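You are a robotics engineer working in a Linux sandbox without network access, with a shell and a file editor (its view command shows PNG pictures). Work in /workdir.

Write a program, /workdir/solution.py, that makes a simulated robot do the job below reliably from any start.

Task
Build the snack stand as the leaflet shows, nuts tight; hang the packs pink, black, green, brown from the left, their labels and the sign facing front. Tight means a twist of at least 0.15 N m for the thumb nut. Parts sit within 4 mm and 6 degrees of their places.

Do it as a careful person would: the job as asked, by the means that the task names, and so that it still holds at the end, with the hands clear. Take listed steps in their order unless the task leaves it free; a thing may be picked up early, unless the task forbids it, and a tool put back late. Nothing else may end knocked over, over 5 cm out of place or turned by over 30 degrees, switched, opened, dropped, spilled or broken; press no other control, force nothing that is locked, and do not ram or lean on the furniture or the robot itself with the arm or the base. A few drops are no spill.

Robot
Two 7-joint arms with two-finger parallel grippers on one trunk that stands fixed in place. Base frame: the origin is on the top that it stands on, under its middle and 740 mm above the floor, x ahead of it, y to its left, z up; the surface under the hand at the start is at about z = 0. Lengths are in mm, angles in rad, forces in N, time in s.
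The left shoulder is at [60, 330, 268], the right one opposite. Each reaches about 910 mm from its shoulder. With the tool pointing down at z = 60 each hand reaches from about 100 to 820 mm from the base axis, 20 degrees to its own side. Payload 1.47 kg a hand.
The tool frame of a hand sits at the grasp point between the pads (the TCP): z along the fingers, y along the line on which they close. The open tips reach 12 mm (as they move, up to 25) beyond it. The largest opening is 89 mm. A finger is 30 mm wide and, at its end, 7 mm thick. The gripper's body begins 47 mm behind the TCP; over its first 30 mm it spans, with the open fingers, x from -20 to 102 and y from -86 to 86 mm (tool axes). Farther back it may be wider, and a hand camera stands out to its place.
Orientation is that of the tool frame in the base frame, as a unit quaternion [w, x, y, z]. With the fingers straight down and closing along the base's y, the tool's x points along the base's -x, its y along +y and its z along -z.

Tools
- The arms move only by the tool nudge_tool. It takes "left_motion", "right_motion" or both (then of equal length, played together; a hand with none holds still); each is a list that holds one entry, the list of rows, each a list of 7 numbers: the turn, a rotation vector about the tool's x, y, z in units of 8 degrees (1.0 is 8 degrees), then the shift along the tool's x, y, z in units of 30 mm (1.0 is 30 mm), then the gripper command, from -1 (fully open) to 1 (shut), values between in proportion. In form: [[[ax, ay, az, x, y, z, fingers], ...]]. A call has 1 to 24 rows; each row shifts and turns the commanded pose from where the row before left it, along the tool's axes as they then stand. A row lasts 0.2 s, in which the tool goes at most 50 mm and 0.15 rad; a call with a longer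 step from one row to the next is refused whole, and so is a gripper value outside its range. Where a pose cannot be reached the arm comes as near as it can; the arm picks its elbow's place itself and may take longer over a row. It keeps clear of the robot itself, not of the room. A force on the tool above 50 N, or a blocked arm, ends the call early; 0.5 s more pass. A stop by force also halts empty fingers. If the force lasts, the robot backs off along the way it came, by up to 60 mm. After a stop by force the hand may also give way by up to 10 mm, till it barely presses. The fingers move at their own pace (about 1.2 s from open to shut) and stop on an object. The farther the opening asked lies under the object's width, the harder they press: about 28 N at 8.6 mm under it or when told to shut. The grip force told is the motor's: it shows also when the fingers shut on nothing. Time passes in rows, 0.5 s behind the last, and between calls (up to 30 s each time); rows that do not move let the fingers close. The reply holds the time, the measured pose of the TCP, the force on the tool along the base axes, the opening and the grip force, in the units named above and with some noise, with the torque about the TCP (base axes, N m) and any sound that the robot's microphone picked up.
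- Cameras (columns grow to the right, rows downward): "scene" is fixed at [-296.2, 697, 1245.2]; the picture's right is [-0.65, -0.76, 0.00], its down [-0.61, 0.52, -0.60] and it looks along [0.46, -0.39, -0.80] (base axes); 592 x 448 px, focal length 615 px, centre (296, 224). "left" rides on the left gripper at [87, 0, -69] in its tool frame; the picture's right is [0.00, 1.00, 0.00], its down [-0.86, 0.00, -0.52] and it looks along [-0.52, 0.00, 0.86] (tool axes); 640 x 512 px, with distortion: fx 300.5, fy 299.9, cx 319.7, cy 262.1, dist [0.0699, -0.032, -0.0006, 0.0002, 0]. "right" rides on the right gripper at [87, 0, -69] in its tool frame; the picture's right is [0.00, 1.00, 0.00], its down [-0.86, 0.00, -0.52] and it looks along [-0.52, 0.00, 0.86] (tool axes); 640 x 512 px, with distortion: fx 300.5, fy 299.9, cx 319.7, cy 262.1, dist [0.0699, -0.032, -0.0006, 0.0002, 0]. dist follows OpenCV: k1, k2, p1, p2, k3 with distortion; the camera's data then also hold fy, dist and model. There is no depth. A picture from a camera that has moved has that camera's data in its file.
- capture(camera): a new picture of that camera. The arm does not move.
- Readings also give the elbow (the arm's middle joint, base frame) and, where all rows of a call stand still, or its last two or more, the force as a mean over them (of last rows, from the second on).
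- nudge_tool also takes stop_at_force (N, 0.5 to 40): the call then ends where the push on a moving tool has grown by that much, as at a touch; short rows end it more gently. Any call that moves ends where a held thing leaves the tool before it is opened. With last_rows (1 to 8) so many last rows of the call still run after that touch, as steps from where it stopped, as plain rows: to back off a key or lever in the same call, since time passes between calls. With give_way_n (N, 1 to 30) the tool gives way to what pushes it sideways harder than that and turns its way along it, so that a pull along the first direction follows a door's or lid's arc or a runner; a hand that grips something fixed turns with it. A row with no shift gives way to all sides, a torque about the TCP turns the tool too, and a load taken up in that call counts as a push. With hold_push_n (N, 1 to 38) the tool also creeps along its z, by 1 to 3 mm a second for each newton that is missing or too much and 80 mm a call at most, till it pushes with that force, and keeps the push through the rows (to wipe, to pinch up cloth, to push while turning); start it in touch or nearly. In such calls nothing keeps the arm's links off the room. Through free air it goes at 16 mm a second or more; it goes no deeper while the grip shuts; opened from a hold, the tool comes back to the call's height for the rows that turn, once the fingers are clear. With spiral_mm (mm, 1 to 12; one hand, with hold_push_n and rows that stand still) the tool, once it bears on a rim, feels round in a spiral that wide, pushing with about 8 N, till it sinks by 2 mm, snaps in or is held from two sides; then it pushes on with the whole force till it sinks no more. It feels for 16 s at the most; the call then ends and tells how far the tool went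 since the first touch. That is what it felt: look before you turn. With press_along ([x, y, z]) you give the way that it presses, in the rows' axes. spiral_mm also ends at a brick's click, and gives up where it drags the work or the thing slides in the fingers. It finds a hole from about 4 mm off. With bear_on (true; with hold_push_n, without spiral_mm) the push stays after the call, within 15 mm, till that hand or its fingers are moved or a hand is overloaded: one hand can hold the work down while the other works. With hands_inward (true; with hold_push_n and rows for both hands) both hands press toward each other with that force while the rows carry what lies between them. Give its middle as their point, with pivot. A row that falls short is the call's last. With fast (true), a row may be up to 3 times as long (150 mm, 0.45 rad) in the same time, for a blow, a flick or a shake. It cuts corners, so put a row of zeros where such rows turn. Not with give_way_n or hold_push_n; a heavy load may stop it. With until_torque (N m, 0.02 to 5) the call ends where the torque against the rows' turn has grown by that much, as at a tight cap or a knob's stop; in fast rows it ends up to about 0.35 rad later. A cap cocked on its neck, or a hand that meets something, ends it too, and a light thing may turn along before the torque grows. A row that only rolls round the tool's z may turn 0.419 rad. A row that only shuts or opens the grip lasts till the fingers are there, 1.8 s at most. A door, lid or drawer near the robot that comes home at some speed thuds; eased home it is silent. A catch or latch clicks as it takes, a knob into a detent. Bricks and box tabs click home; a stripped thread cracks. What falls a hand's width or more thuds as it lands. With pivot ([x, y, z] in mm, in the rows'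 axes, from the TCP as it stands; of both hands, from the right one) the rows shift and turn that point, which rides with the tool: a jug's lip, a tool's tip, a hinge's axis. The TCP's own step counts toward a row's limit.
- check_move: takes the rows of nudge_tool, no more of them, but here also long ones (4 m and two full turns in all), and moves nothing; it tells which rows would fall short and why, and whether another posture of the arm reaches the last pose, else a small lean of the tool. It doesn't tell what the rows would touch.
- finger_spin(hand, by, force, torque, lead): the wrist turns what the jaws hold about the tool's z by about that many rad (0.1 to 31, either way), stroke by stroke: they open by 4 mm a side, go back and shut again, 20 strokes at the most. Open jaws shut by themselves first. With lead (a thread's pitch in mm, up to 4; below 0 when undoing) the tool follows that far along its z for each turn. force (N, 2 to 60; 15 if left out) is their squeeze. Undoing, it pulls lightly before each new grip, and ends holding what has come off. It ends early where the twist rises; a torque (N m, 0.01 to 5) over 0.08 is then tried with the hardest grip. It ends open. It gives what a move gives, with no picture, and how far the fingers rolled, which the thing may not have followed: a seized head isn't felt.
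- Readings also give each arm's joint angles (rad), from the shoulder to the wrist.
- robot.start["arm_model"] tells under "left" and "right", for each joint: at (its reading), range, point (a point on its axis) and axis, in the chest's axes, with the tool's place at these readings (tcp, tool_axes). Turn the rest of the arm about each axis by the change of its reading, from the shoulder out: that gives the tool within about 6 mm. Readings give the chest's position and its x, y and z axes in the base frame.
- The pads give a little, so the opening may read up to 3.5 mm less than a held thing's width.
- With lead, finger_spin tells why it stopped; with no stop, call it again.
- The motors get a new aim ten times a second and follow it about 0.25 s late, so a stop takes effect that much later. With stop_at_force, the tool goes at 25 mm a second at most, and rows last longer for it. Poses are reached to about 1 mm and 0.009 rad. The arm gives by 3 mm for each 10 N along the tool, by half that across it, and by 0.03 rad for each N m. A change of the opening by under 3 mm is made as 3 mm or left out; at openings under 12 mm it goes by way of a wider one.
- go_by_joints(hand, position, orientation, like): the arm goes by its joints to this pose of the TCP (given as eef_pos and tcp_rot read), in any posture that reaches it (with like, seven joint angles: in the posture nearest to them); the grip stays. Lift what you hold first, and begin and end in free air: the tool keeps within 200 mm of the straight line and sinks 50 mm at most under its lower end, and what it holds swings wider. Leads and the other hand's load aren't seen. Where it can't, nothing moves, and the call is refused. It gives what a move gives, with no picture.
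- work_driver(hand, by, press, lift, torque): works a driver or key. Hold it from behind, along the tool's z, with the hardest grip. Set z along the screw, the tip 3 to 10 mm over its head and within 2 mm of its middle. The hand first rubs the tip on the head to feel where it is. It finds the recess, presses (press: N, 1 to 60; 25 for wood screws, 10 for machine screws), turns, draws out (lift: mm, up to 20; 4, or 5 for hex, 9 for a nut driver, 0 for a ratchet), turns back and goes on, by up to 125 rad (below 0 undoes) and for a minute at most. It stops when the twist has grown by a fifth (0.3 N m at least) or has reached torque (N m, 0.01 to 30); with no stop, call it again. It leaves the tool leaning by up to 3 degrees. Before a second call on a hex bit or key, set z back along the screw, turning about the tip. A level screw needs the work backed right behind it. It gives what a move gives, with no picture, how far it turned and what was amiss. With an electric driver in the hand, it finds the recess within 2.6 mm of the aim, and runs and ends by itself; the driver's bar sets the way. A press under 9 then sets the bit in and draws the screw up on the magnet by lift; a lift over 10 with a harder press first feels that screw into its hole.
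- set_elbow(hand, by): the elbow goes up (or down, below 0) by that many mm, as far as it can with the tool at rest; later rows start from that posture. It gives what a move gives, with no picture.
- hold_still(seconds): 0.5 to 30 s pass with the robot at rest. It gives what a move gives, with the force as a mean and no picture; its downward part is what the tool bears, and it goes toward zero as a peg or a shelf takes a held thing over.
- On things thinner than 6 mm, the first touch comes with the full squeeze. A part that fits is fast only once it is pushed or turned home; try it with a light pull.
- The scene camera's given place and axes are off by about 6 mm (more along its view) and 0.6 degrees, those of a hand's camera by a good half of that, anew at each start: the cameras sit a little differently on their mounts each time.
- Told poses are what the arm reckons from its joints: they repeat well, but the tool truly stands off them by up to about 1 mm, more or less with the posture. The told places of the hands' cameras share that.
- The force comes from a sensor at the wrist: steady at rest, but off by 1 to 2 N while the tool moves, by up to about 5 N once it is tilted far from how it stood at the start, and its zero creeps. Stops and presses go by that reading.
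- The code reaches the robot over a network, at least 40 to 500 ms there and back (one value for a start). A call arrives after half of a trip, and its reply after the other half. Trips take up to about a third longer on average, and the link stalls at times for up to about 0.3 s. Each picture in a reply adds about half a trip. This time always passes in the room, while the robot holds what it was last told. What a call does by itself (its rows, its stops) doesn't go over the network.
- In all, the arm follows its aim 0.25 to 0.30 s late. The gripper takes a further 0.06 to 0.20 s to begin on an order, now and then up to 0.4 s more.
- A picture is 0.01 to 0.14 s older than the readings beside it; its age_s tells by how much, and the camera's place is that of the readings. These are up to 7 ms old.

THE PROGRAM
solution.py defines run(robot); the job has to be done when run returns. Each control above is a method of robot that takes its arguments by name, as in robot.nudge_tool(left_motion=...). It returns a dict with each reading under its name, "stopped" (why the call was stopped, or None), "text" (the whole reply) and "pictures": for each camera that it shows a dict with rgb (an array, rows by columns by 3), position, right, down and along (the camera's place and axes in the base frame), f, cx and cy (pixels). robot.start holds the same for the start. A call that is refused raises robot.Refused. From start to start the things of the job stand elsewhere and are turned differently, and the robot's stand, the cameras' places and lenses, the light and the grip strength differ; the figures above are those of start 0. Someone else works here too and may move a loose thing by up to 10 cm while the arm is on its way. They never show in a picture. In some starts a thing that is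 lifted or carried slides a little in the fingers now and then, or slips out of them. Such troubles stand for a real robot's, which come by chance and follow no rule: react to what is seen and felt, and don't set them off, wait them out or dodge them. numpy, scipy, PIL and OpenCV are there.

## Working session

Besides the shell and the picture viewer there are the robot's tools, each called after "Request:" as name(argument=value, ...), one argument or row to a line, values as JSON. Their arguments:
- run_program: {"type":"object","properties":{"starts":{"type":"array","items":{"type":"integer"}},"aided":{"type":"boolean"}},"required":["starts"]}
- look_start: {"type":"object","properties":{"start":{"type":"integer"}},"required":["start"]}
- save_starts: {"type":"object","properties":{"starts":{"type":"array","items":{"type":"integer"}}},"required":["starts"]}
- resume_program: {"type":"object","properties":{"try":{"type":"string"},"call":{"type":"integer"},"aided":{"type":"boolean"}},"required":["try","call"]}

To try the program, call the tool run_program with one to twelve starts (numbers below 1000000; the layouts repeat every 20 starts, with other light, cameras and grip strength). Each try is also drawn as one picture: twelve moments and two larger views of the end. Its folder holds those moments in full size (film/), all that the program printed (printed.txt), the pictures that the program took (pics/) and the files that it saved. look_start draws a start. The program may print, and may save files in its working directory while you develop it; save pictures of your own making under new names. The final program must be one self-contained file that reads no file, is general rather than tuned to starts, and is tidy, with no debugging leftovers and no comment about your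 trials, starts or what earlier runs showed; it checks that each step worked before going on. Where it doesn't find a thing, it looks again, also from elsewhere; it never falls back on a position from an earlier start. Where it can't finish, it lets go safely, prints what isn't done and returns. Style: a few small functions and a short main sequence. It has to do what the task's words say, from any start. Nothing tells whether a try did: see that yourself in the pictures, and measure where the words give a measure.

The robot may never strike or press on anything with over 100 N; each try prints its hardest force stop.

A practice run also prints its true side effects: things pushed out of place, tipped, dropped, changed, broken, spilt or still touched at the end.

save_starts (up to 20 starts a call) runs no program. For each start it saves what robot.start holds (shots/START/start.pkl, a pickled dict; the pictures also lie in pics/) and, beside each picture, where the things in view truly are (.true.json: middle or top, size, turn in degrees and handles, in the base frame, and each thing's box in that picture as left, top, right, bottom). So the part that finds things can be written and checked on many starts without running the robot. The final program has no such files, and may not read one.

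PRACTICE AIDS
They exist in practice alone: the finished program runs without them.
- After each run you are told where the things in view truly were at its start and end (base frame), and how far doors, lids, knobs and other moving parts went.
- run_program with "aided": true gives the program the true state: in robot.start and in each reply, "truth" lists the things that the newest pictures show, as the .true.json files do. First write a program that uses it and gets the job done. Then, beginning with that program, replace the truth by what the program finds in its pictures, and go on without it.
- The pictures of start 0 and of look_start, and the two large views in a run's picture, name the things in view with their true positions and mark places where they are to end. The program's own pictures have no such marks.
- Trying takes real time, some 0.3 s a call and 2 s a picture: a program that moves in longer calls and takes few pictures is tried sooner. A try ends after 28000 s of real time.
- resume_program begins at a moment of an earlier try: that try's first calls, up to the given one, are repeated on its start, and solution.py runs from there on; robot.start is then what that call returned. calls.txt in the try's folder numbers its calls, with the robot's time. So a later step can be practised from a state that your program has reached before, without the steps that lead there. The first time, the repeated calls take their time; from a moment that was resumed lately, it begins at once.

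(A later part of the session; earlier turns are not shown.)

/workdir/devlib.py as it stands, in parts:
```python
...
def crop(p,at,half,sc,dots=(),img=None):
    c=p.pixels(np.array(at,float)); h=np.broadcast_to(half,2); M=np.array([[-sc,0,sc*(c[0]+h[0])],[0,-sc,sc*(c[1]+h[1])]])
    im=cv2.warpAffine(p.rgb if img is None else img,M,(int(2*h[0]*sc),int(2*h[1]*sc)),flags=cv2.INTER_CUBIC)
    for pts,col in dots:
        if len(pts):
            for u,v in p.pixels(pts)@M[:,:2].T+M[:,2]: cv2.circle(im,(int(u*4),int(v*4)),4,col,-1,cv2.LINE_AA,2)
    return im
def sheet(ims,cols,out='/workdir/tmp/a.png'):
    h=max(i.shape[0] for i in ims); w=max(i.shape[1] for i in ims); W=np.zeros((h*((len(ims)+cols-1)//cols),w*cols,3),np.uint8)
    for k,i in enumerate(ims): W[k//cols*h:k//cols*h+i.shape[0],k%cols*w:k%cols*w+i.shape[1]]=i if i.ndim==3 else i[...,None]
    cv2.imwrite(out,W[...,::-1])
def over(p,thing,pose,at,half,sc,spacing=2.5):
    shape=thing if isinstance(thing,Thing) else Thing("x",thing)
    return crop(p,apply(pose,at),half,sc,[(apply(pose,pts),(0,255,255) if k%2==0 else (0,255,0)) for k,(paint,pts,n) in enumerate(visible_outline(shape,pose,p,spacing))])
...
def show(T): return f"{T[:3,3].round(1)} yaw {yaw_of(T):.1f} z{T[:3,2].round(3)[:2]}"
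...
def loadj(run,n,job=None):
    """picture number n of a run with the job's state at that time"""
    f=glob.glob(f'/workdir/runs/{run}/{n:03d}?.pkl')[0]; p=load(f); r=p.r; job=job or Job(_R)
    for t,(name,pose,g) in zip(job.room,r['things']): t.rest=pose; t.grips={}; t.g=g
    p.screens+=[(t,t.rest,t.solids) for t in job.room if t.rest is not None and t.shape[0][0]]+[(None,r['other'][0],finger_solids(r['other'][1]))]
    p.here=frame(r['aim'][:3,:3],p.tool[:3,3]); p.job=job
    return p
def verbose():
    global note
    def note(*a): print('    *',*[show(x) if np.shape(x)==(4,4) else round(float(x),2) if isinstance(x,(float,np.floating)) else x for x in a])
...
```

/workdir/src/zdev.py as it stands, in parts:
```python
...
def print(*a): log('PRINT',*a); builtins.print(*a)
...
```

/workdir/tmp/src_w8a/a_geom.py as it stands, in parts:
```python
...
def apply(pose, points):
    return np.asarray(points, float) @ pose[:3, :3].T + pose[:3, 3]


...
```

```bash
cd /workdir; W=200 ./lg 033_start173 "-- step 8" 130
```

```text
-- step 8 set_hook
 #248 l go_by t783.5 p[322.9 241.6 282.3] y-90.0 z[0.001 -0.156] w24.0/0 F[-0.6 0.2 -0.2] [0.2 -0.7 -0. 2.5 0.2 1.3 1.7] 
 #249 l go_by t785.1 p[323.3 241.9 162.4] y-90.1 z[-0. -0.155] w24.0/0 F[-0.8 0.5 -0.1] [0.2 -0.6 0. 2.8 0.2 1. 1.7] 
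 #250 picture 250l
 #251 l go_by t790.2 p[323.8 240.3 222.5] y89.8 z[-0.001 0.154] w24.0/0 F[-0.6 0. 0.] [0.4 -0.6 0. 2.6 -0.1 1.2 -1.1] 
 #252 l go_by t791.8 p[323.1 240.4 162.8] y89.8 z[-0.001 0.154] w24.0/0 F[-0.8 0. 0.6] [0.4 -0.5 0. 2.7 -0.2 1. -1.1] 
 #253 picture 253l
 #254 l go_by t795.7 p[322.3 241.1 222.2] y-0.1 z[0.152 -0.002] w24.0/0 F[-0.6 0.4 0.1] [0.4 -0.8 -0. 2.8 -0.1 1.1 -2.7] 
 #255 l go_by t797.1 p[322.6 241.2 162.5] y0.0 z[0.15 0.] w24.0/0 F[-0.6 0.7 0.2] [0.4 -0.8 -0. 2.9 -0.1 0.9 -2.7] 
 #256 picture 256l
 * round up hook [324. 241. 9.] [324.3 256.7 10.1] y177.6 z[-0.042 -0.997] 0.74
 * round up hook [365. 379. 20.] [364.7 379.5 4.3] y-28.6 z[-0.003 -0.029] 0.5
 * round up hook [272. 355. 45.] [269.4 356.2 30.3] y88.3 z[0.186 -0.048] 0.5
 #257 l nudge1 t806.4 p[322.6 241.2 162.7] y0.0 z[0.152 -0.002] w27.2/0 F[-0.4 0.7 0.4] M[-0.11 -0.05 -0.02] 
 * plan lying 0 14.6 [323.7 243.6 33.4] y-92.6 z[-0.025 -0.665] [411. 321.5 62.3] y90.0 z[-0. 0.707]
 #258 l nudge1 t808.8 p[322.6 241.2 162.7] y0.0 z[0.152 -0.002] w24.0/0 F[-0.5 0.7 0.3] M[-0.11 -0.05 -0.02] 
 #259 l go_by t810.4 p[322.7 241.6 223.1] y0.0 z[0.154 -0.002] w24.0/0 F[-0.4 0.3 0.2] [0.4 -0.8 -0. 2.8 -0.1 1.1 -2.7] 
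 #260 l go_by t812.7 p[324.1 243.4 97.9] y87.4 z[-0.027 -0.667] w24.0/0 F[-0.6 0.4 0.1] [-0.2 -0.3 0. 2.8 0.9 1. -2.4] 
 #261 picture 261l
 * hook check [325. 256.3 10.1] y176.9 z[-0.053 -0.997] 0.8 [-0.69 -0.042 0.29 -0.102 0.663 -0.129]
 #262 l nudge8 t816.0 p[324.4 243.6 58.1] y86.8 z[-0.033 -0.667] w24.0/0 F[-0.7 0.3 -0.3] M[-0.05 -0.08 0.08] saf6 
 #263 l nudge9 t818.8 p[324.7 243.1 33.7] y86.7 z[-0.033 -0.666] w24.0/0 F[-1. 0.6 0.5] M[0. -0.11 0.11] saf6 
 #264 l nudge1 t820.6 p[324.7 243.2 33.7] y86.7 z[-0.033 -0.666] w15.4/28 F[-0.8 0.4 0.3] M[-0.01 -0.1 0.1] 
 #265 l nudge7 t822.9 p[324.1 242.8 58.] y86.7 z[-0.033 -0.666] w14.7/22 F[-0.9 0.7 -0.2] M[-0.07 -0.11 0.1] 
 #266 l nudge2 t824.4 p[324. 243.5 114.9] y86.7 z[-0.033 -0.666] w14.7/28 F[-0.9 0.6 -0.5] M[-0.09 -0.11 0.1] 
 #267 l go_by t826.1 p[324. 243.9 174.8] y86.7 z[-0.033 -0.666] w14.7/27 F[-0.7 0.5 0.1] [-0.2 -0.5 -0. 2.8 0.8 1.2 -2.2] 
 REFUSED go_by_joints [411. 297. 167.] [0.55 -0.03 -0.04 2.36 -0.69 1.33 2.43] it found no way there; nothing moved
 #268 l go_by t830.3 p[302.2 287. 138.9] y178.1 z[-0.417 0.031] w14.7/28 F[-0.7 0.9 0.8] [0.2 -0.3 -0. 2.6 0. 1.3 0.1] 
 #269 l go_by t834.2 p[411.3 296.3 167.8] y-90.1 z[0.002 0.707] w14.7/28 F[-0.2 -0.2 0.1] [0.5 -0. -0. 2.4 -0.7 1.3 2.4] 
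 #270 l go_by t835.6 p[410.8 296.9 106.7] y-90.0 z[0. 0.704] w14.7/28 F[-0.3 -0.3 0.4] [0.5 0.1 -0. 2.4 -0.7 1.2 2.5] 
 #271 picture 271l
 * hook in hand [410.6 285.9 83.1] y-0.3 z[0.006 1.] 0.36 [0.659 -0.028 -0.195 -0.069 0.9 0.427]
 * hook slid? [410.7 285. 85.9] y0.1 z[-0.003 0.989] 0.45 [3.127 0.027 1.311 0.333 -8.36 0.174]
 #272 l nudge2 t838.2 p[410.8 321.4 76.8] y-89.1 z[0. 0.7] w14.7/27 F[-0.3 0.3 0.1] M[-0.11 -0.01 -0.02] 
 #273 l nudge17 t842.2 p[411. 321.1 64.2] y-89.3 z[0.003 0.699] w14.7/28 F[-0.3 -0.1 0.5] M[-0.09 -0.01 -0.03] saf2.5 stopped in row 15 (left hand): F
 #274 l nudge1 t843.9 p[411. 321.1 64.2] y-89.3 z[0.003 0.699] w24.3/0 F[-0.7 -0.1 0.2] M[-0.06 -0.05 -0.07] 
 #275 l nudge5 t845.9 p[410.6 320.9 124.6] y-89.7 z[-0.002 0.695] w24.3/0 F[-0.4 -0.2 0.2] M[-0.05 -0.03 -0.04] 
 #276 l go_by t848.5 p[410.9 325.9 194.3] y-90.2 z[-0. -0.152] w24.3/0 F[-0.3 0.1 0.3] [-0.1 -0.4 0. 2.5 0.2 1. 1.4] 
 #277 picture 277l
 #278 l go_by t853.6 p[410.5 324.5 193.6] y90.0 z[0.001 0.156] w24.3/0 F[-0.4 0.4 0.1] [0.1 -0.4 -0. 2.5 -0.2 1. -1.4] 
 #279 picture 279l
 #280 l go_by t857.1 p[410.3 324.6 194.3] y-0.0 z[0.154 0.004] w24.3/0 F[-0.3 0.2 0.4] [0.8 -0.7 -0.7 2.6 -0.6 1. -2.7] 
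 #281 picture 281l
 * round up hook [411. 323. 39.] [411.2 308.2 39.9] y0.6 z[-0.01 0.999] 0.72
 * round up hook [411. 335. 28.] [411.1 338.3 12.5] y90.5 z[-0.004 -0.189] 0.55
 * round up hook [364. 379. 20.] [364.1 379.5 4.3] y-29.9 z[-0.021 -0.009] 0.55
 #282 l nudge1 t878.8 p[410.3 324.8 194.4] y0.1 z[0.156 0.004] w27.2/0 F[-0.7 0.1 0.5] M[-0.02 -0.09 0.] 
 * plan seat 0 14.6 [410.8 341.4 60.1] y90.4 z[0.009 -0.742] [263.4 23.7 212.8] y86.3 z[0.038 0.706]
 #283 l nudge1 t885.0 p[410.3 324.8 194.3] y0.1 z[0.156 0.004] w24.3/0 F[-1. 0.4 0.5] M[-0.07 -0.13 -0.01] 
 #284 l go_by t890.1 p[411. 341.1 105.6] y-89.4 z[0.011 -0.743] w24.3/0 F[-0.8 0.8 0.] [-0.3 0.1 -0.1 2.4 0.8 1.2 0.6] 
 #285 picture 285l
 * hook check [411.7 308.8 39.9] y0.5 z[-0.009 0.999] 0.53 [0.525 -0.006 0.594 0.046 0.035 0.427]
 #286 l nudge5 t892.8 p[411.6 341.9 85.] y-88.7 z[0.001 -0.742] w24.3/0 F[-0.8 0.6 0.] M[-0.04 -0.08 0.09] saf6 
 #287 l nudge9 t895.6 p[411.4 342. 59.7] y-88.7 z[0.002 -0.741] w24.3/0 F[-0.6 0.7 0.1] M[-0.03 -0.06 0.07] saf6 
 #288 l nudge1 t897.6 p[411.3 342. 59.6] y-88.7 z[0.002 -0.741] w15.4/28 F[-0.6 0.8 0.] M[-0.06 -0.07 0.08] 
 #289 l nudge6 t899.7 p[411.1 341.8 84.2] y-88.7 z[0.002 -0.741] w15.4/28 F[-1.1 0.5 -0.1] M[-0.03 -0.11 0.12] 
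 #290 l nudge2 t901.1 p[411.3 342. 114.7] y-88.7 z[0.002 -0.741] w15.4/28 F[-0.5 0.8 -0.5] M[-0.1 -0.07 0.07] 
 #291 l go_by t905.5 p[261.4 -1.2 378.] y-94.1 z[0.041 0.706] w15.4/28 F[-0.9 -0.1 0.1] [1.3 0.3 -0.1 1.3 -0.3 2.2 2.6] 
 #292 l go_by t907.2 p[261.8 -0.9 257.7] y-94.1 z[0.039 0.705] w15.4/28 F[-0.7 -0.1 0.5] [1.3 0.3 -0.1 1.6 -0.3 1.9 2.7] 
 #293 picture 293l
 * hook in hand [262.9 20.2 225.7] y-3.2 z[0.008 0.012] 0.52 [0.066 0.2 -0.594 0.208 -0.715 -0.06]
 * hook slid? [263. 22.3 229.] y-4.0 z[0.004 -0.065] 0.68 [0.933 -0.126 -1.87 -0.313 3.685 0.518]
 * rail check [262.3 3.5 178.1] y-3.4 z[0.002 -0.001] 0.79 [0.272 0.772 0.132 0.004 -0.219 -0.031]
 #294 l nudge2 t910.3 p[264.1 25.3 258.8] y-92.5 z[0.032 0.659] w15.4/28 F[-0.4 -0.1 0.6] M[-0.09 -0.02 -0.04] 
 #295 l nudge24 t916.3 p[263.7 24.1 220.1] y-92.5 z[0.032 0.659] w15.4/28 F[-0.9 -0.1 1.1] M[-0.07 -0.07 -0.08] saf3.5 stopped in row 24 (left hand): F
 * enter 1.15
 #296 l nudge1 t917.5 p[263.7 24.1 220.1] y-92.5 z[0.032 0.659] w15.4/29 F[-0.5 0. 0.8] M[-0.09 -0.02 -0.04] 
 #297 l nudge12 t919.3 p[263.9 24. 220.1] y-92.5 z[0.032 0.659] w14.7/28 F[-0.6 0.1 0.7] M[-0.08 -0.04 -0.05] saf3.5 stopped in row 4 (left hand): F
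 * enter 9.15
 #298 l nudge1 t920.4 p[263.7 24.1 223.2] y-92.5 z[0.032 0.659] w14.7/28 F[-0.6 0. 0.4] M[-0.08 -0.04 -0.05] 
 #299 l nudge1 t921.6 p[263.6 22.7 223.1] y-92.5 z[0.032 0.659] w14.7/28 F[-0.5 0.2 0.4] M[-0.11 -0.03 -0.04] 
 #300 l nudge15 t923.9 p[263.8 22.7 220.2] y-92.5 z[0.032 0.659] w14.7/28 F[-0.4 -0.4 1.] M[-0.03 -0.03 -0.04] saf3.5 stopped in row 7 (left hand): F
 * enter 9.25
 #301 l nudge1 t925.1 p[263.8 22.8 223.3] y-92.5 z[0.032 0.659] w14.7/28 F[-0.3 -0.2 0.] M[-0.03 -0.01 -0.03] 
 #302 l nudge1 t926.2 p[263.3 25. 223.2] y-92.5 z[0.032 0.659] w14.7/28 F[-0.6 0. 0.1] M[-0.06 -0.04 -0.06] 
 #303 l nudge15 t928.5 p[263.7 25.1 220.2] y-92.5 z[0.032 0.659] w14.7/28 F[-0.5 0. 0.7] M[-0.04 -0.03 -0.04] saf3.5 stopped in row 7 (left hand): F
 * enter 9.25
 #304 l nudge1 t929.7 p[263.7 24.9 223.4] y-92.5 z[0.032 0.659] w14.7/28 F[-0.6 0.1 0.2] M[-0.08 -0.04 -0.05] 
 #305 l nudge1 t930.9 p[263. 22.3 223.2] y-92.5 z[0.032 0.659] w14.7/28 F[-0.4 0.3 0.2] M[-0.11 -0.03 -0.05] 
 #306 l nudge15 t933.0 p[263.6 21.3 220.2] y-92.5 z[0.032 0.659] w14.7/28 F[-0.9 0.1 0.9] M[-0.09 -0.08 -0.09] saf3.5 stopped in row 6 (left hand): F
 * enter 9.25
 #307 l nudge1 t934.2 p[263.8 21.5 223.2] y-92.5 z[0.032 0.659] w14.7/28 F[-0.5 0.4 0.1] M[-0.11 -0.03 -0.05] 
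 #308 l nudge1 t935.4 p[263.9 25.9 223.1] y-92.5 z[0.032 0.659] w14.7/28 F[-0.4 0.1 0.1] M[-0.07 -0.03 -0.03] 
 #309 l nudge15 t939.0 p[264. 25.8 214.4] y-92.5 z[0.032 0.659] w14.7/28 F[-0.4 0.5 0.6] M[-0.08 -0.02 -0.03] saf3.5 stopped in row 13 (left hand): F
 * enter 3.45
 #310 l nudge1 t940.1 p[263.8 26.3 217.6] y-92.5 z[0.032 0.659] w14.7/28 F[-0.5 -0.1 0.6] M[-0.1 -0.04 -0.05] 
 #311 l nudge1 t941.4 p[264. 23.9 218.4] y-92.4 z[0.029 0.664] w14.7/28 F[-0.2 6. 1.6] M[0.01 -0.03 -0.06] 
 #312 l nudge10 t943.9 p[264.6 23.5 214.1] y-92.2 z[0.028 0.669] w14.7/28 F[-0.5 3.4 1.3] M[-0.01 -0.04 -0.06] saf3.5 stopped in row 8 (left hand): F
 * enter 3.15
 #313 l nudge1 t945.0 p[264.1 22.9 216.3] y-92.9 z[0.031 0.662] w14.7/28 F[-0.3 4.3 -1.5] M[-0.03 -0.05 -0.06] 
 #314 l nudge1 t946.2 p[263.8 25.8 219.6] y-93.0 z[0.035 0.657] w14.7/28 F[-0.7 -2.3 -0.6] M[-0.13 -0.04 -0.04] 
 #315 l nudge10 t948.8 p[263.9 25.9 214.2] y-92.8 z[0.034 0.66] w14.7/28 F[-0.9 -0.5 0.8] M[-0.07 -0.07 -0.07] saf3.5 stopped in row 8 (left hand): F
 * enter 3.25
 #316 l nudge1 t950.0 p[263.3 26. 217.5] y-92.8 z[0.034 0.658] w14.7/28 F[-1.1 -2. -0.8] M[-0.15 -0.09 -0.1] 
 #317 l nudge1 t951.1 p[264.1 22.7 218.6] y-92.7 z[0.03 0.666] w14.7/28 F[-0.5 5.7 1.4] M[0.05 -0.07 -0.1] 
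 #318 l nudge10 t953.6 p[264.1 22.6 214.1] y-92.7 z[0.031 0.665] w14.7/28 F[-0.8 0.7 0.5] M[-0.09 -0.06 -0.07] saf3.5 stopped in row 8 (left hand): F
 * enter 3.16
 #319 l nudge1 t954.8 p[264.1 22.7 217.1] y-92.7 z[0.031 0.665] w14.7/28 F[-0.7 -0.2 -0.1] M[-0.03 -0.05 -0.06] 
 #320 l nudge1 t956.0 p[263.9 28.1 219.1] y-92.9 z[0.034 0.662] w14.7/28 F[-0.5 -5.1 -0.5] M[-0.17 -0.01 -0.02] 
 #321 l nudge10 t958.6 p[264.1 27.5 214.7] y-92.9 z[0.036 0.661] w14.7/28 F[-0.8 -3.4 -0.3] M[-0.09 -0.05 -0.04] saf3.5 stopped in row 8 (left hand): F
 * enter 3.75
 #322 l nudge1 t959.8 p[264.1 28.4 217.3] y-92.8 z[0.034 0.66] w14.7/28 F[-1.1 -4.2 -1.1] M[-0.19 -0.07 -0.07] 
PRINT hook: the hook doesn't go in
 #323 l nudge12 t963.2 p[264.5 30.2 262.9] y-92.7 z[0.033 0.662] w14.7/28 F[-0.6 -0.1 0.5] M[-0.09 -0.06 -0.06] saf12 
 #324 l go_by t964.6 p[262.4 -0.2 255.4] y-92.8 z[0.035 0.663] w14.7/28 F[-0.8 0. 0.2] [1.4 0.3 -0.2 1.7 -0.3 1.9 2.7] 
 #325 picture 325l
 * hook in hand [263.4 21.1 225.5] y-3.2 z[0.002 0.001] 0.71 [0.144 0.004 -0.193 0.145 -0.087 -0.219]
 * rail check [262.9 4.4 178.2] y-3.2 z[0.003 -0.001] 0.78 [0.58 0.925 0.138 0.007 0.061 0.195]
 #326 l nudge2 t966.8 p[264.3 26.6 256.4] y-92.7 z[0.033 0.662] w14.7/28 F[-0.7 0. 0.1] M[-0.07 -0.06 -0.06] 
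 #327 l nudge24 t972.6 p[264.4 25.3 220.1] y-92.8 z[0.035 0.663] w14.7/28 F[-0.5 0.1 1.] M[-0.09 -0.04 -0.03] saf3.5 stopped in row 24 (left hand): F
 * enter 1.25
 #328 l nudge1 t973.8 p[264.4 25.3 220.1] y-92.8 z[0.035 0.663] w14.7/28 F[-0.5 0.3 0.7] M[-0.12 -0.04 -0.04] 
 #329 l nudge12 t975.5 p[264.6 25.3 220.1] y-92.8 z[0.035 0.663] w14.7/28 F[-0.6 0.1 1.] M[-0.1 -0.05 -0.05] saf3.5 stopped in row 3 (left hand): F
 * enter 9.25
 #330 l nudge1 t976.6 p[264.3 25.3 223.4] y-92.8 z[0.035 0.663] w14.7/28 F[-0.4 0. 0.3] M[-0.07 -0.02 -0.03] 
 #331 l nudge1 t977.8 p[264.1 24.1 223.1] y-92.8 z[0.035 0.663] w14.7/27 F[-0.8 -0.1 0.2] M[-0.06 -0.07 -0.07] 
 #332 l nudge15 t980.0 p[264.1 23.8 220.1] y-92.8 z[0.035 0.663] w14.7/28 F[-1. 0. 0.9] M[-0.08 -0.08 -0.09] saf3.5 stopped in row 6 (left hand): F
 * enter 9.25
 #333 l nudge1 t981.1 p[264.1 24.2 223.3] y-92.8 z[0.035 0.663] w14.7/28 F[-0.9 0. 0.1] M[-0.06 -0.08 -0.07] 
 #334 l nudge1 t982.4 p[264.4 26.1 223.1] y-92.8 z[0.035 0.663] w14.7/28 F[-0.8 0.1 0.4] M[-0.1 -0.07 -0.07] 
 #335 l nudge15 t984.6 p[264.3 26.2 220.1] y-92.8 z[0.035 0.663] w14.7/27 F[-0.7 -0.3 0.3] M[-0.05 -0.06 -0.07] saf3.5 stopped in row 7 (left hand): F
 * enter 9.25
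 #336 l nudge1 t985.7 p[264.1 26.2 223.3] y-92.8 z[0.035 0.663] w14.7/28 F[-0.7 0.1 -0.1] M[-0.06 -0.06 -0.07] 
 #337 l nudge1 t986.9 p[264.2 23.8 223.] y-92.8 z[0.035 0.663] w14.7/28 F[-0.7 -0.2 0.5] M[-0.08 -0.05 -0.06] 
 #338 l nudge15 t989.3 p[264.6 23.7 220.1] y-92.8 z[0.035 0.663] w14.7/28 F[-0.3 0.1 1.1] M[-0.08 -0.01 -0.02] saf3.5 stopped in row 7 (left hand): F
 * enter 9.26
 #339 l nudge1 t990.4 p[264.4 23.8 223.2] y-92.8 z[0.035 0.663] w14.7/28 F[-0.5 0. 0.3] M[-0.08 -0.02 -0.04] 
 #340 l nudge1 t991.7 p[264.4 27.8 222.9] y-92.8 z[0.035 0.663] w14.7/28 F[-1. -0.2 0.3] M[-0.06 -0.1 -0.09] 
 #341 l nudge15 t995.2 p[264.6 27.3 214.3] y-92.8 z[0.035 0.663] w14.7/28 F[-0.9 0.2 1.4] M[-0.11 -0.06 -0.07] saf3.5 stopped in row 13 (left hand): F
 * enter 3.45
```

```bash
cd /workdir; cat > tmp/t.py <<'E'
from devlib import *
verbose()
ims=[]
for n in (271,293,325):
    p=loadj('033_start173',n); job=p.job
    h=[h for h in job.hooks if h.g][0]
    print(n,show(h.rest),[ (t['name'],t['centre'],t['yaw'],t['tilt']) for t in p.r['truth'] if 'hook' in t['name'] or 'notched' in t['name']])
    ims+= [crop(p,apply(h.rest,(0,0,15)),(70,60),3.5), over(p,h,h.rest,(0,0,15),(70,60),3.5)]
sheet(ims,2)
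E
./py tmp/t.py; grep -n "enter\|== s\|-- step" runs/033_start1{60,67,68,77}/log.txt | awk -F: '{print $1,$3}' | sed 's/runs.033_start//; s/.log.txt//' | awk '{printf "%s ",($2=="*"? $4 : ($2=="--"? "\n"$1" "$4" "$5":":""))}'
```

```text
271 [411.  284.8  83.3] yaw 0.0 z[-0.  1.] [('notched rail', [268.0, 3.0, 193.0], -93.0, 0), ('hook', [249.0, 357.0, 27.0], -90.0, 0), ('hook', [388.0, 300.0, 82.0], -93.0, 87), ('hook', [345.0, 390.0, 20.0], -120.0, 0), ('hook', [247.0, 133.0, 196.0], -93.0, 3)]
293 [262.9  20.7 225.7] yaw -3.4 z[ 0.01 -0.  ] [('notched rail', [268.0, 3.0, 193.0], -93.0, 0), ('hook', [249.0, 357.0, 27.0], -90.0, 0), ('hook', [241.0, 22.0, 242.0], -94.0, 3), ('hook', [345.0, 390.0, 20.0], -120.0, 0), ('hook', [247.0, 133.0, 196.0], -93.0, 3)]
325 [263.6  21.4 225.8] yaw -3.4 z[ 0. -0.] [('notched rail', [269.0, 4.0, 193.0], -93.0, 0), ('hook', [249.0, 357.0, 27.0], -90.0, 0), ('hook', [241.0, 22.0, 238.0], -93.0, 1), ('hook', [345.0, 390.0, 20.0], -120.0, 0), ('hook', [248.0, 134.0, 196.0], -93.0, 3)]
 
160 0 set_post: -1.79  
160 1 set_post: -1.03  
160 2 set_rail: -1.97 -2.36  
160 3 set_nut: -0.41  
160 4 set_nut: 0.07  
160 5 tighten:  
160 6 tighten:  
160 7 set_hook: -3.05 1.05  
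160 8 set_hook: -1.78 5.12 0.02  
160 9 set_hook: -0.46 7.54 1.64  
160 10 set_hook: -2.08 0.82  
160 11 set_pack:  
160 12 set_pack:  
160 13 set_pack:  
160 14 set_pack:  
160 15 set_sign: -1.94 -2.17   
167 0 set_post: -2.51  
167 1 set_post: -1.1  
167 2 set_rail: -2.0 -2.49  
167 3 set_nut: 0.7  
167 4 set_nut: -0.99  
167 5 tighten:  
167 6 tighten:  
167 7 set_hook: -2.84 0.56  
167 8 set_hook: -1.09 0.71  
167 9 set_hook: -1.94 0.96  
167 10 set_hook: -1.31 6.39 0.39  
167 11 set_pack:  
167 12 set_pack:  
167 13 set_pack:  
167 14 set_pack:  
167 15 set_sign: -2.06 -2.59   
168 0 set_post: -2.23  
168 1 set_post: -1.96  
168 2 set_rail: -1.89 -1.97  
168 3 set_nut: 1.25  
168 4 set_nut: -0.88  
168 5 tighten:  
168 6 tighten:  
168 7 set_hook: -0.99 7.01 7.0 1.11  
168 8 set_hook: -0.38 7.62 7.81 1.92  
168 9 set_hook: -0.44 7.56 7.75 7.36 1.85  
168 10 set_hook: -1.88 -0.48  
168 11 set_pack:  
168 12 set_pack:  
168 13 set_pack:  
168 14 set_pack:  
168 15 set_sign: -2.01 -2.06   
177 0 set_post: -2.41  
177 1 set_post: -2.95  
177 2 set_rail: -1.52 -1.3  
177 3 set_nut: 0.36  
177 4 set_nut: -0.68  
177 5 tighten:  
177 6 tighten:  
177 7 set_hook: -1.26 0.64  
177 8 set_hook: -0.92 6.98 7.18 7.18 7.07 1.19  
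177 9 set_hook: -1.91 0.29  
177 10 set_hook: -1.08 0.32  
177 11 set_pack:  
177 12 set_pack:  
177 13 set_pack:  
177 14 set_pack:  
177 15 set_sign: -1.07 -1.6  
```

View /workdir/tmp/a.png

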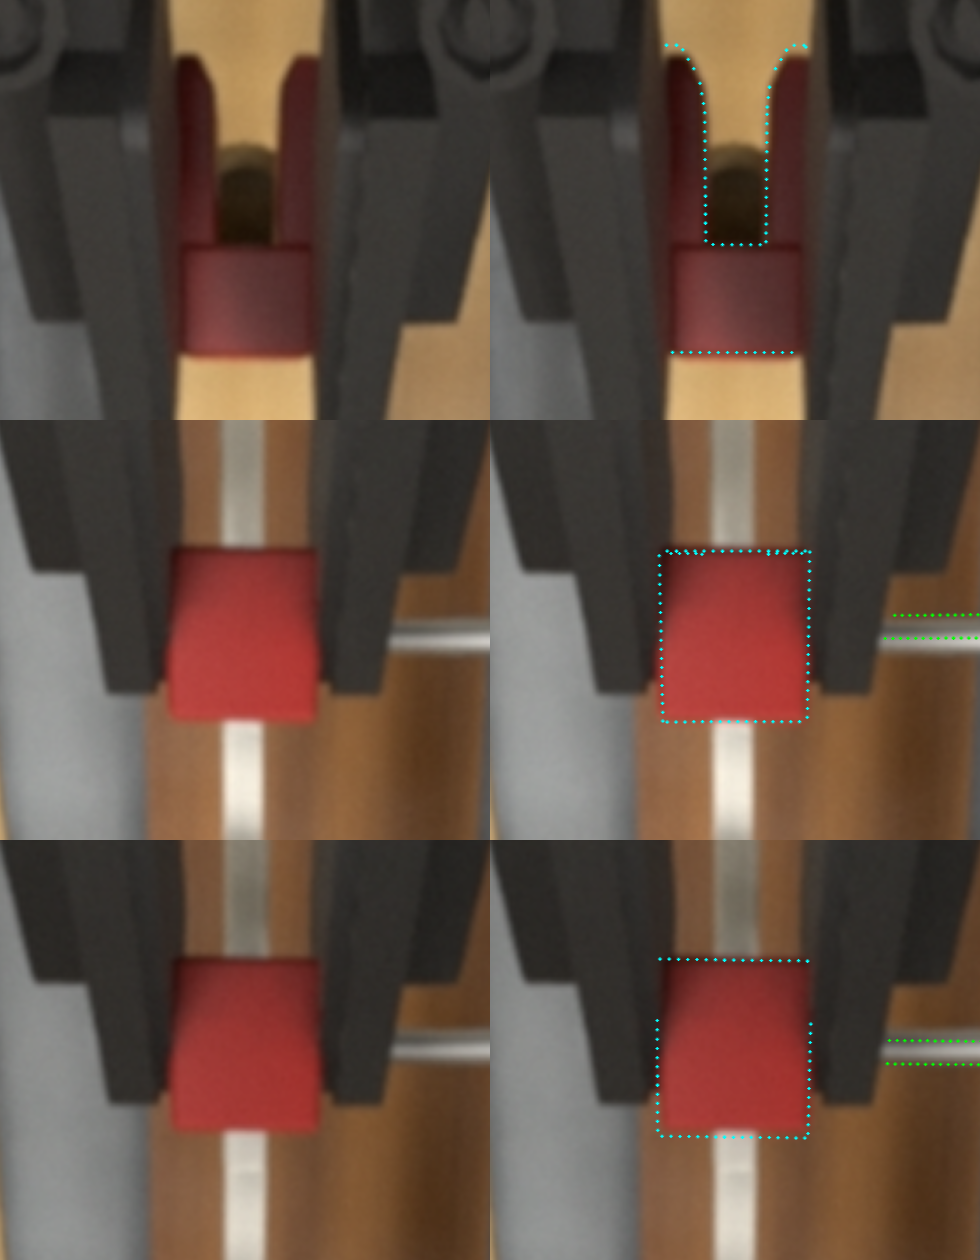

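```bash
cd /workdir; grep -h REFUSED runs/03[1-3]_start*/log.txt | sed -E 's/\[ +/[/g; s/ +/ /g' | sort | uniq -c | sort -k1 -n -r | cut -c1-200 | head -70; grep -c REFUSED runs/033*/log.txt
```

```text
     25  REFUSED go_by_joints [192. 125. 256.] [-0.2 -1.65 0.52 2.84 0.94 1.74 2.07] it found no way there; nothing moved
      5  REFUSED go_by_joints [188. 222. 194.] [-0.25 -1.56 0.63 2.89 0.64 1.76 -0.1 ] it found no way there; nothing moved
      5  REFUSED go_by_joints [187. 219. 223.] [-0.25 -1.47 0.68 2.75 0.53 1.78 -1.6 ] it found no way there; nothing moved
      5  REFUSED go_by_joints [173. 326. 98.] [1.23 -1.39 -1.06 2.98 -0.83 1.83 0.56] it found no way there; nothing moved
      4  REFUSED nudge_tool [] [] row 1 steps farther than a row can; nothing moved
      4  REFUSED go_by_joints [252. -320. 308.] [1.34 0.61 0.02 1.02 -0.21 1.33 -2.28] it found no way there; nothing moved
      4  REFUSED go_by_joints [246. 242. 98.] [-0.54 -1.48 1.11 2.98 1.09 1.56 -0.63] it found no way there; nothing moved
      4  REFUSED go_by_joints [226. 319. 98.] [-0.59 -1.17 1.01 2.99 0.69 1.34 1.84] it found no way there; nothing moved
      4  REFUSED go_by_joints [193. 125. 256.] [-0.26 -1.68 0.52 2.83 0.96 1.79 2.04] it found no way there; nothing moved
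      4  REFUSED go_by_joints [173. 330. 98.] [0.8 -1.62 -1.21 2.98 -0.83 1.83 1.22] it found no way there; nothing moved
      4  REFUSED go_by_joints [173. 329. 98.] [0.87 -1.53 -1.18 2.97 -0.81 1.8 1.11] it found no way there; nothing moved
      3  REFUSED go_by_joints [187. 158. 98.] [0.17 -1.12 0.93 3.02 0.9 1.19 -0.95] it found no way there; nothing moved
      3  REFUSED go_by_joints [182. 398. 98.] [-1.87 -1.36 1.02 2.99 0.94 1.84 -0.17] it found no way there; nothing moved
      3  REFUSED go_by_joints [182. 398. 98.] [-1.87 -1.33 1.02 2.98 0.93 1.83 -0.17] it found no way there; nothing moved
      2  REFUSED go_by_joints [246. 242. 98.] [-0.54 -1.48 1.11 2.98 1.09 1.56 -0.62] it found no way there; nothing moved
      2  REFUSED go_by_joints [177. 237. 164.] [-0.53 -1.86 0.61 3.03 0.78 2.01 1.17] it found no way there; nothing moved
      2  REFUSED go_by_joints [173. 330. 98.] [0.84 -1.72 -1.24 2.97 -0.87 1.91 1.29] it found no way there; nothing moved
      2  REFUSED go_by_joints [165. 209. 218.] [-0.19 -1.51 0.47 2.85 0.59 1.83 1.45] it found no way there; nothing moved
      1  REFUSED go_by_joints [411. 297. 167.] [0.55 -0.03 -0.04 2.36 -0.69 1.33 2.43] it found no way there; nothing moved
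      1  REFUSED go_by_joints [246. 242. 98.] [-0.58 -1.56 1.14 2.98 1.13 1.64 -0.66] it found no way there; nothing moved
      1  REFUSED go_by_joints [187. 219. 223.] [-0.32 -1.53 0.69 2.74 0.56 1.82 -1.67] it found no way there; nothing moved
      1  REFUSED go_by_joints [187. 158. 98.] [0.15 -1.14 0.95 3.01 0.92 1.22 -0.97] it found no way there; nothing moved
      1  REFUSED go_by_joints [187. 157. 98.] [0.16 -1.11 0.94 3. 0.89 1.19 0.46] it found no way there; nothing moved
      1  REFUSED go_by_joints [187. 157. 98.] [0.14 -1.13 0.96 3. 0.91 1.22 0.44] it found no way there; nothing moved
      1  REFUSED go_by_joints [182. 398. 98.] [-1.89 -1.39 1.03 2.99 0.95 1.87 -0.19] it found no way there; nothing moved
      1  REFUSED go_by_joints [182. 398. 98.] [-1.89 -1.36 1.03 2.98 0.94 1.85 -0.19] it found no way there; nothing moved
      1  REFUSED go_by_joints [182. 157. 114.] [0.29 -1.11 0.8 3.01 0.75 1.18 -1.07] it found no way there; nothing moved
      1  REFUSED go_by_joints [182. 157. 113.] [0.3 -1.1 0.79 3.02 0.74 1.17 -1.06] it found no way there; nothing moved
      1  REFUSED go_by_joints [177. 237. 164.] [-0.57 -1.88 0.61 3.02 0.79 2.05 1.14] it found no way there; nothing moved
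      1  REFUSED go_by_joints [176. 332. 105.] [1.16 -1.35 -1.01 2.97 -0.79 1.81 0.52] it found no way there; nothing moved
      1  REFUSED go_by_joints [174. 339. 104.] [0.78 -1.63 -1.18 2.96 -0.82 1.86 1.21] it found no way there; nothing moved
      1  REFUSED go_by_joints [173. 330. 98.] [0.86 -1.77 -1.26 2.96 -0.88 1.95 1.32] it found no way there; nothing moved
      1  REFUSED go_by_joints [173. 329. 98.] [0.93 -1.67 -1.23 2.95 -0.86 1.9 1.19] it found no way there; nothing moved
      1  REFUSED go_by_joints [173. 329. 98.] [0.91 -1.62 -1.21 2.96 -0.85 1.87 1.17] it found no way there; nothing moved
      1  REFUSED go_by_joints [173. 326. 98.] [1.28 -1.48 -1.11 2.97 -0.86 1.9 0.62] it found no way there; nothing moved
      1  REFUSED go_by_joints [173. 326. 98.] [1.26 -1.45 -1.09 2.97 -0.85 1.87 0.6 ] it found no way there; nothing moved
      1  REFUSED go_by_joints [165. 214. 204.] [-0.3 -1.61 0.51 2.89 0.65 1.9 1.36] it found no way there; nothing moved
      1  REFUSED go_by_joints [165. 206. 225.] [-0.16 -1.47 0.46 2.83 0.57 1.82 1.47] it found no way there; nothing moved
runs/033_start160/log.txt:0
runs/033_start161/log.txt:0
runs/033_start162/log.txt:0
runs/033_start166/log.txt:0
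runs/033_start167/log.txt:4
runs/033_start168/log.txt:6
runs/033_start169/log.txt:0
runs/033_start170/log.txt:22
runs/033_start171/log.txt:3
runs/033_start173/log.txt:1
runs/033_start174/log.txt:4
runs/033_start177/log.txt:0
```

```bash
cd /workdir; grep -h " l go_by" runs/0[23]*_start*/log.txt | sed -E 's/\[ +/[/g; s/ +/ /g' | python3 -c "
import sys,re
out=set()
for l in sys.stdin:
    m=re.findall(r'\[([^\]]*)\]',l)
    try:
        p=[float(x) for x in m[0].split()]; q=[float(x) for x in m[4].split()]
    except Exception: continue
    if len(q)==7 and ((p[0]-60)**2+(p[1]-330)**2)**.5<150 and p[2]<160 or len(q)==7 and q[1]<-1.35: out.add((tuple(round(x) for x in p),m[1],tuple(q)))
for o in sorted(out): print(o)
" | head -80
```

```text
((119, 122, 355), '0.044 -0.268', (-0.1, -1.4, 0.4, 2.5, 0.7, 2.0, 1.9))
((151, 114, 303), '0.088 -0.32 ', (-0.1, -1.5, 0.4, 2.7, 0.8, 1.8, 2.0))
((158, 397, 98), '-0.401 -0.067', (0.3, -1.0, -0.8, 3.0, -0.6, 1.5, 0.3))
((162, 367, 98), '-0.353 -0.206', (0.5, -1.4, -1.1, 3.0, -0.8, 1.8, 0.7))
((175, 346, 109), '-0.334 -0.188', (0.7, -1.5, -1.1, 3.0, -0.8, 1.8, 1.1))
((178, 336, 110), '-0.349 0.189', (1.0, -1.2, -0.9, 3.0, -0.7, 1.7, 0.4))
((178, 358, 121), '-0.325 -0.177', (0.7, -1.5, -1.0, 2.9, -0.7, 1.8, 1.0))
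((180, 245, 175), '-0.204 0.133', (1.7, -1.4, -0.8, 2.8, -0.6, 1.8, -1.5))
((180, 356, 120), '-0.356 -0.124', (0.8, -1.4, -1.0, 2.9, -0.7, 1.8, 1.0))
((181, 244, 98), '-0.198 0.138', (1.6, -1.5, -1.1, 3.0, -0.9, 1.7, -1.5))
((181, 398, 338), '0.007 -0.403', (0.5, -1.4, -0.6, 2.4, -0.2, 1.9, 1.8))
((182, 344, 121), '-0.354 0.173', (1.0, -1.2, -0.9, 2.9, -0.7, 1.7, 0.4))
((182, 376, 144), '-0.307 -0.145', (0.5, -1.3, -0.9, 2.9, -0.6, 1.7, 0.8))
((182, 397, 157), '0.008 -0.396', (0.2, -1.7, -1.0, 2.9, -0.6, 1.8, 1.7))
((182, 398, 98), '0.004 -0.405', (0.1, -1.6, -1.3, 3.0, -0.9, 1.7, 1.6))
((182, 398, 98), '0.008 -0.396', (0.1, -1.7, -1.3, 3.0, -0.9, 1.7, 1.6))
((183, 233, 98), '-0.182 0.106', (1.7, -1.6, -1.1, 3.0, -1.0, 1.7, 1.0))
((183, 405, 105), '-0.008 -0.396', (-1.8, -1.2, 0.9, 3.0, 0.8, 1.7, -0.1))
((184, 242, 164), '0.002 0.154', (1.7, -1.5, -0.7, 2.9, -0.7, 1.9, 0.0))
((184, 244, 164), '0. -0.152', (1.2, -1.8, -0.7, 3.1, -0.6, 1.7, 2.7))
((184, 244, 344), '0.006 -0.155', (1.3, -1.4, -0.3, 2.5, -0.3, 1.8, 2.7))
((184, 246, 98), '-0.21 0.135', (1.6, -1.5, -1.1, 3.0, -0.9, 1.7, -1.5))
((184, 246, 176), '-0.205 0.139', (1.6, -1.4, -0.8, 2.8, -0.6, 1.8, -1.5))
((185, 243, 164), '-0.154 -0. ', (1.6, -1.6, -0.8, 2.9, -0.7, 1.8, 1.4))
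((185, 280, 98), '-0.145 0.37 ', (1.3, -1.0, -0.7, 3.0, -0.7, 1.5, 0.0))
((185, 372, 144), '-0.335 -0.1 ', (0.6, -1.2, -0.8, 2.9, -0.6, 1.7, 0.8))
((186, 292, 98), '-0.395 0.051', (0.7, -0.8, -0.5, 3.0, -0.3, 1.3, 0.3))
((186, 292, 98), '-0.396 0.053', (0.7, -0.8, -0.5, 3.0, -0.3, 1.3, 0.3))
((187, 219, 164), '0.156 0.002', (1.9, -1.8, -0.7, 3.0, -0.8, 1.9, -1.4))
((187, 219, 222), '0.008 0.143', (-0.1, -1.4, 0.6, 2.8, 0.5, 1.7, -1.4))
((187, 220, 163), '0.154 0.002', (1.6, -1.6, -0.5, 3.1, -0.7, 1.7, -1.6))
((187, 282, 98), '-0.346 0.194', (0.4, -0.7, 0.0, 3.0, -0.0, 1.2, -0.1))
((187, 317, 132), '-0.141 0.309', (1.3, -1.4, -0.8, 3.0, -0.7, 1.9, 0.2))
((188, 219, 163), '-0. 0.155', (1.8, -1.4, -0.8, 2.9, -0.7, 1.8, 0.1))
((188, 219, 163), '-0.001 0.159', (-0.2, -1.6, 0.9, 2.9, 0.7, 1.8, -1.6))
((188, 219, 223), '0.003 0.155', (1.9, -1.4, -0.6, 2.7, -0.6, 1.9, 0.1))
((188, 220, 163), '-0.003 -0.158', (1.3, -1.7, -0.7, 3.1, -0.6, 1.6, 2.8))
((188, 220, 163), '0.002 -0.154', (-0.2, -1.6, 0.6, 3.0, 0.7, 1.7, 1.5))
((188, 220, 217), '0.007 0.117', (-0.1, -1.4, 0.6, 2.8, 0.5, 1.7, -1.1))
((188, 220, 220), '0.007 0.133', (-0.1, -1.4, 0.6, 2.8, 0.5, 1.7, -1.3))
((188, 221, 179), '0.003 -0.075', (-0.2, -1.6, 0.6, 3.0, 0.7, 1.7, 0.7))
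((188, 221, 190), '0.006 -0.02 ', (-0.2, -1.5, 0.6, 2.9, 0.6, 1.7, 0.2))
((188, 221, 209), '0.009 0.074', (-0.2, -1.5, 0.6, 2.8, 0.5, 1.7, -0.7))
((188, 222, 186), '0.006 -0.04 ', (-0.2, -1.5, 0.6, 2.9, 0.6, 1.7, 0.3))
((188, 222, 192), '0.009 -0.014', (-0.2, -1.5, 0.6, 2.9, 0.6, 1.7, 0.1))
((188, 353, 98), '-0.341 0.189', (0.8, -1.0, -0.8, 3.0, -0.6, 1.5, 0.1))
((189, 308, 98), '-0.375 -0.147', (-0.8, -1.0, 0.8, 3.0, 0.6, 1.5, -0.2))
((189, 355, 144), '-0.353 0.151', (0.8, -1.1, -0.7, 2.9, -0.6, 1.7, 0.3))
((189, 394, 310), '-0.003 0.163', (0.8, -1.4, -0.3, 2.6, -0.5, 2.1, -1.0))
((189, 395, 160), '0. -0.152', (-0.6, -1.3, -0.0, 3.0, 0.1, 1.4, 0.9))
((190, 242, 98), '-0.203 0.06 ', (1.6, -1.6, -1.1, 3.0, -1.0, 1.7, 1.2))
((190, 284, 98), '-0.395 0.064', (0.3, -0.7, -0.0, 3.0, 0.0, 1.2, 0.1))
((190, 393, 160), '-0. 0.161', (0.7, -1.8, -0.6, 3.0, -0.8, 2.0, -1.0))
((190, 394, 160), '-0.156 -0.002', (0.7, -1.6, -0.8, 2.9, -0.7, 1.9, 0.5))
((191, 274, 98), '-0.377 -0.118', (-0.3, -0.8, 0.5, 3.0, 0.5, 1.3, 0.1))
((191, 331, 150), '-0.067 0.14 ', (0.9, -1.5, -0.6, 3.0, -0.6, 1.8, -0.3))
((192, 220, 98), '-0.205 -0.03 ', (1.6, -1.6, -1.2, 3.0, -1.0, 1.7, 1.6))
((192, 332, 150), '-0.143 -0.064', (-0.1, -1.2, -0.0, 3.1, 0.0, 1.5, 0.3))
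((193, 125, 196), '0.166 -0.367', (-0.1, -1.8, 0.7, 3.0, 1.1, 1.7, 2.1))
((193, 220, 157), '-0.197 -0.031', (1.7, -1.7, -0.9, 2.9, -0.8, 1.8, 1.7))
((193, 221, 98), '-0.222 -0.018', (1.6, -1.5, -1.2, 3.0, -0.9, 1.6, 1.6))
((193, 221, 158), '-0.219 -0.023', (1.6, -1.6, -0.9, 2.9, -0.7, 1.7, 1.6))
((194, 311, 98), '-0.254 -0.302', (0.8, -1.8, -1.3, 3.0, -0.9, 1.8, 1.6))
((194, 397, 98), '-0.176 -0.212', (0.4, -1.4, -1.1, 3.0, -0.8, 1.6, 0.7))
((195, 298, 95), '-0.221 0.324', (1.5, -1.2, -1.0, 3.0, -0.9, 1.7, -2.8))
((196, 244, 163), '-0.006 0.155', (1.7, -1.5, -0.7, 2.9, -0.7, 1.8, -0.0))
((196, 244, 164), '-0.156 0.002', (1.5, -1.6, -0.8, 2.9, -0.7, 1.8, 1.3))
((196, 245, 164), '0.001 -0.154', (1.1, -1.6, -0.6, 3.1, -0.5, 1.6, 2.6))
((196, 246, 284), '0.002 -0.151', (1.2, -1.4, -0.4, 2.7, -0.3, 1.7, 2.6))
((196, 298, 99), '-0.235 0.336', (1.5, -1.2, -1.0, 2.9, -0.8, 1.7, -2.8))
((196, 304, 98), '-0.239 -0.337', (0.8, -1.7, -1.3, 3.0, -0.9, 1.8, 1.7))
((196, 395, 98), '-0.231 -0.079', (0.7, -1.6, -1.1, 2.9, -1.0, 1.9, 0.7))
((197, 240, 98), '-0.07 0.181', (1.7, -1.4, -1.0, 3.0, -1.0, 1.7, -2.8))
((197, 245, 224), '-0.154 0.002', (1.7, -1.6, -0.7, 2.7, -0.6, 1.9, 1.5))
((199, 298, 98), '-0.126 0.324', (1.5, -1.3, -1.0, 3.0, -0.9, 1.8, 0.1))
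((205, 241, 193), '0.14 0.043', (1.3, -1.5, -0.4, 3.0, -0.6, 1.6, -1.6))
((208, 292, 163), '0.001 -0.154', (0.7, -1.6, -0.6, 3.1, -0.5, 1.6, 2.2))
((210, 187, 267), '0.203 -0.353', (1.6, -1.8, -0.4, 2.9, -0.7, 1.6, 0.4))
((210, 187, 267), '0.203 -0.353', (1.6, -1.7, -0.4, 2.9, -0.6, 1.6, 0.4))
((210, 187, 268), '0.198 -0.348', (1.5, -1.7, -0.4, 2.9, -0.6, 1.5, 0.3))
```

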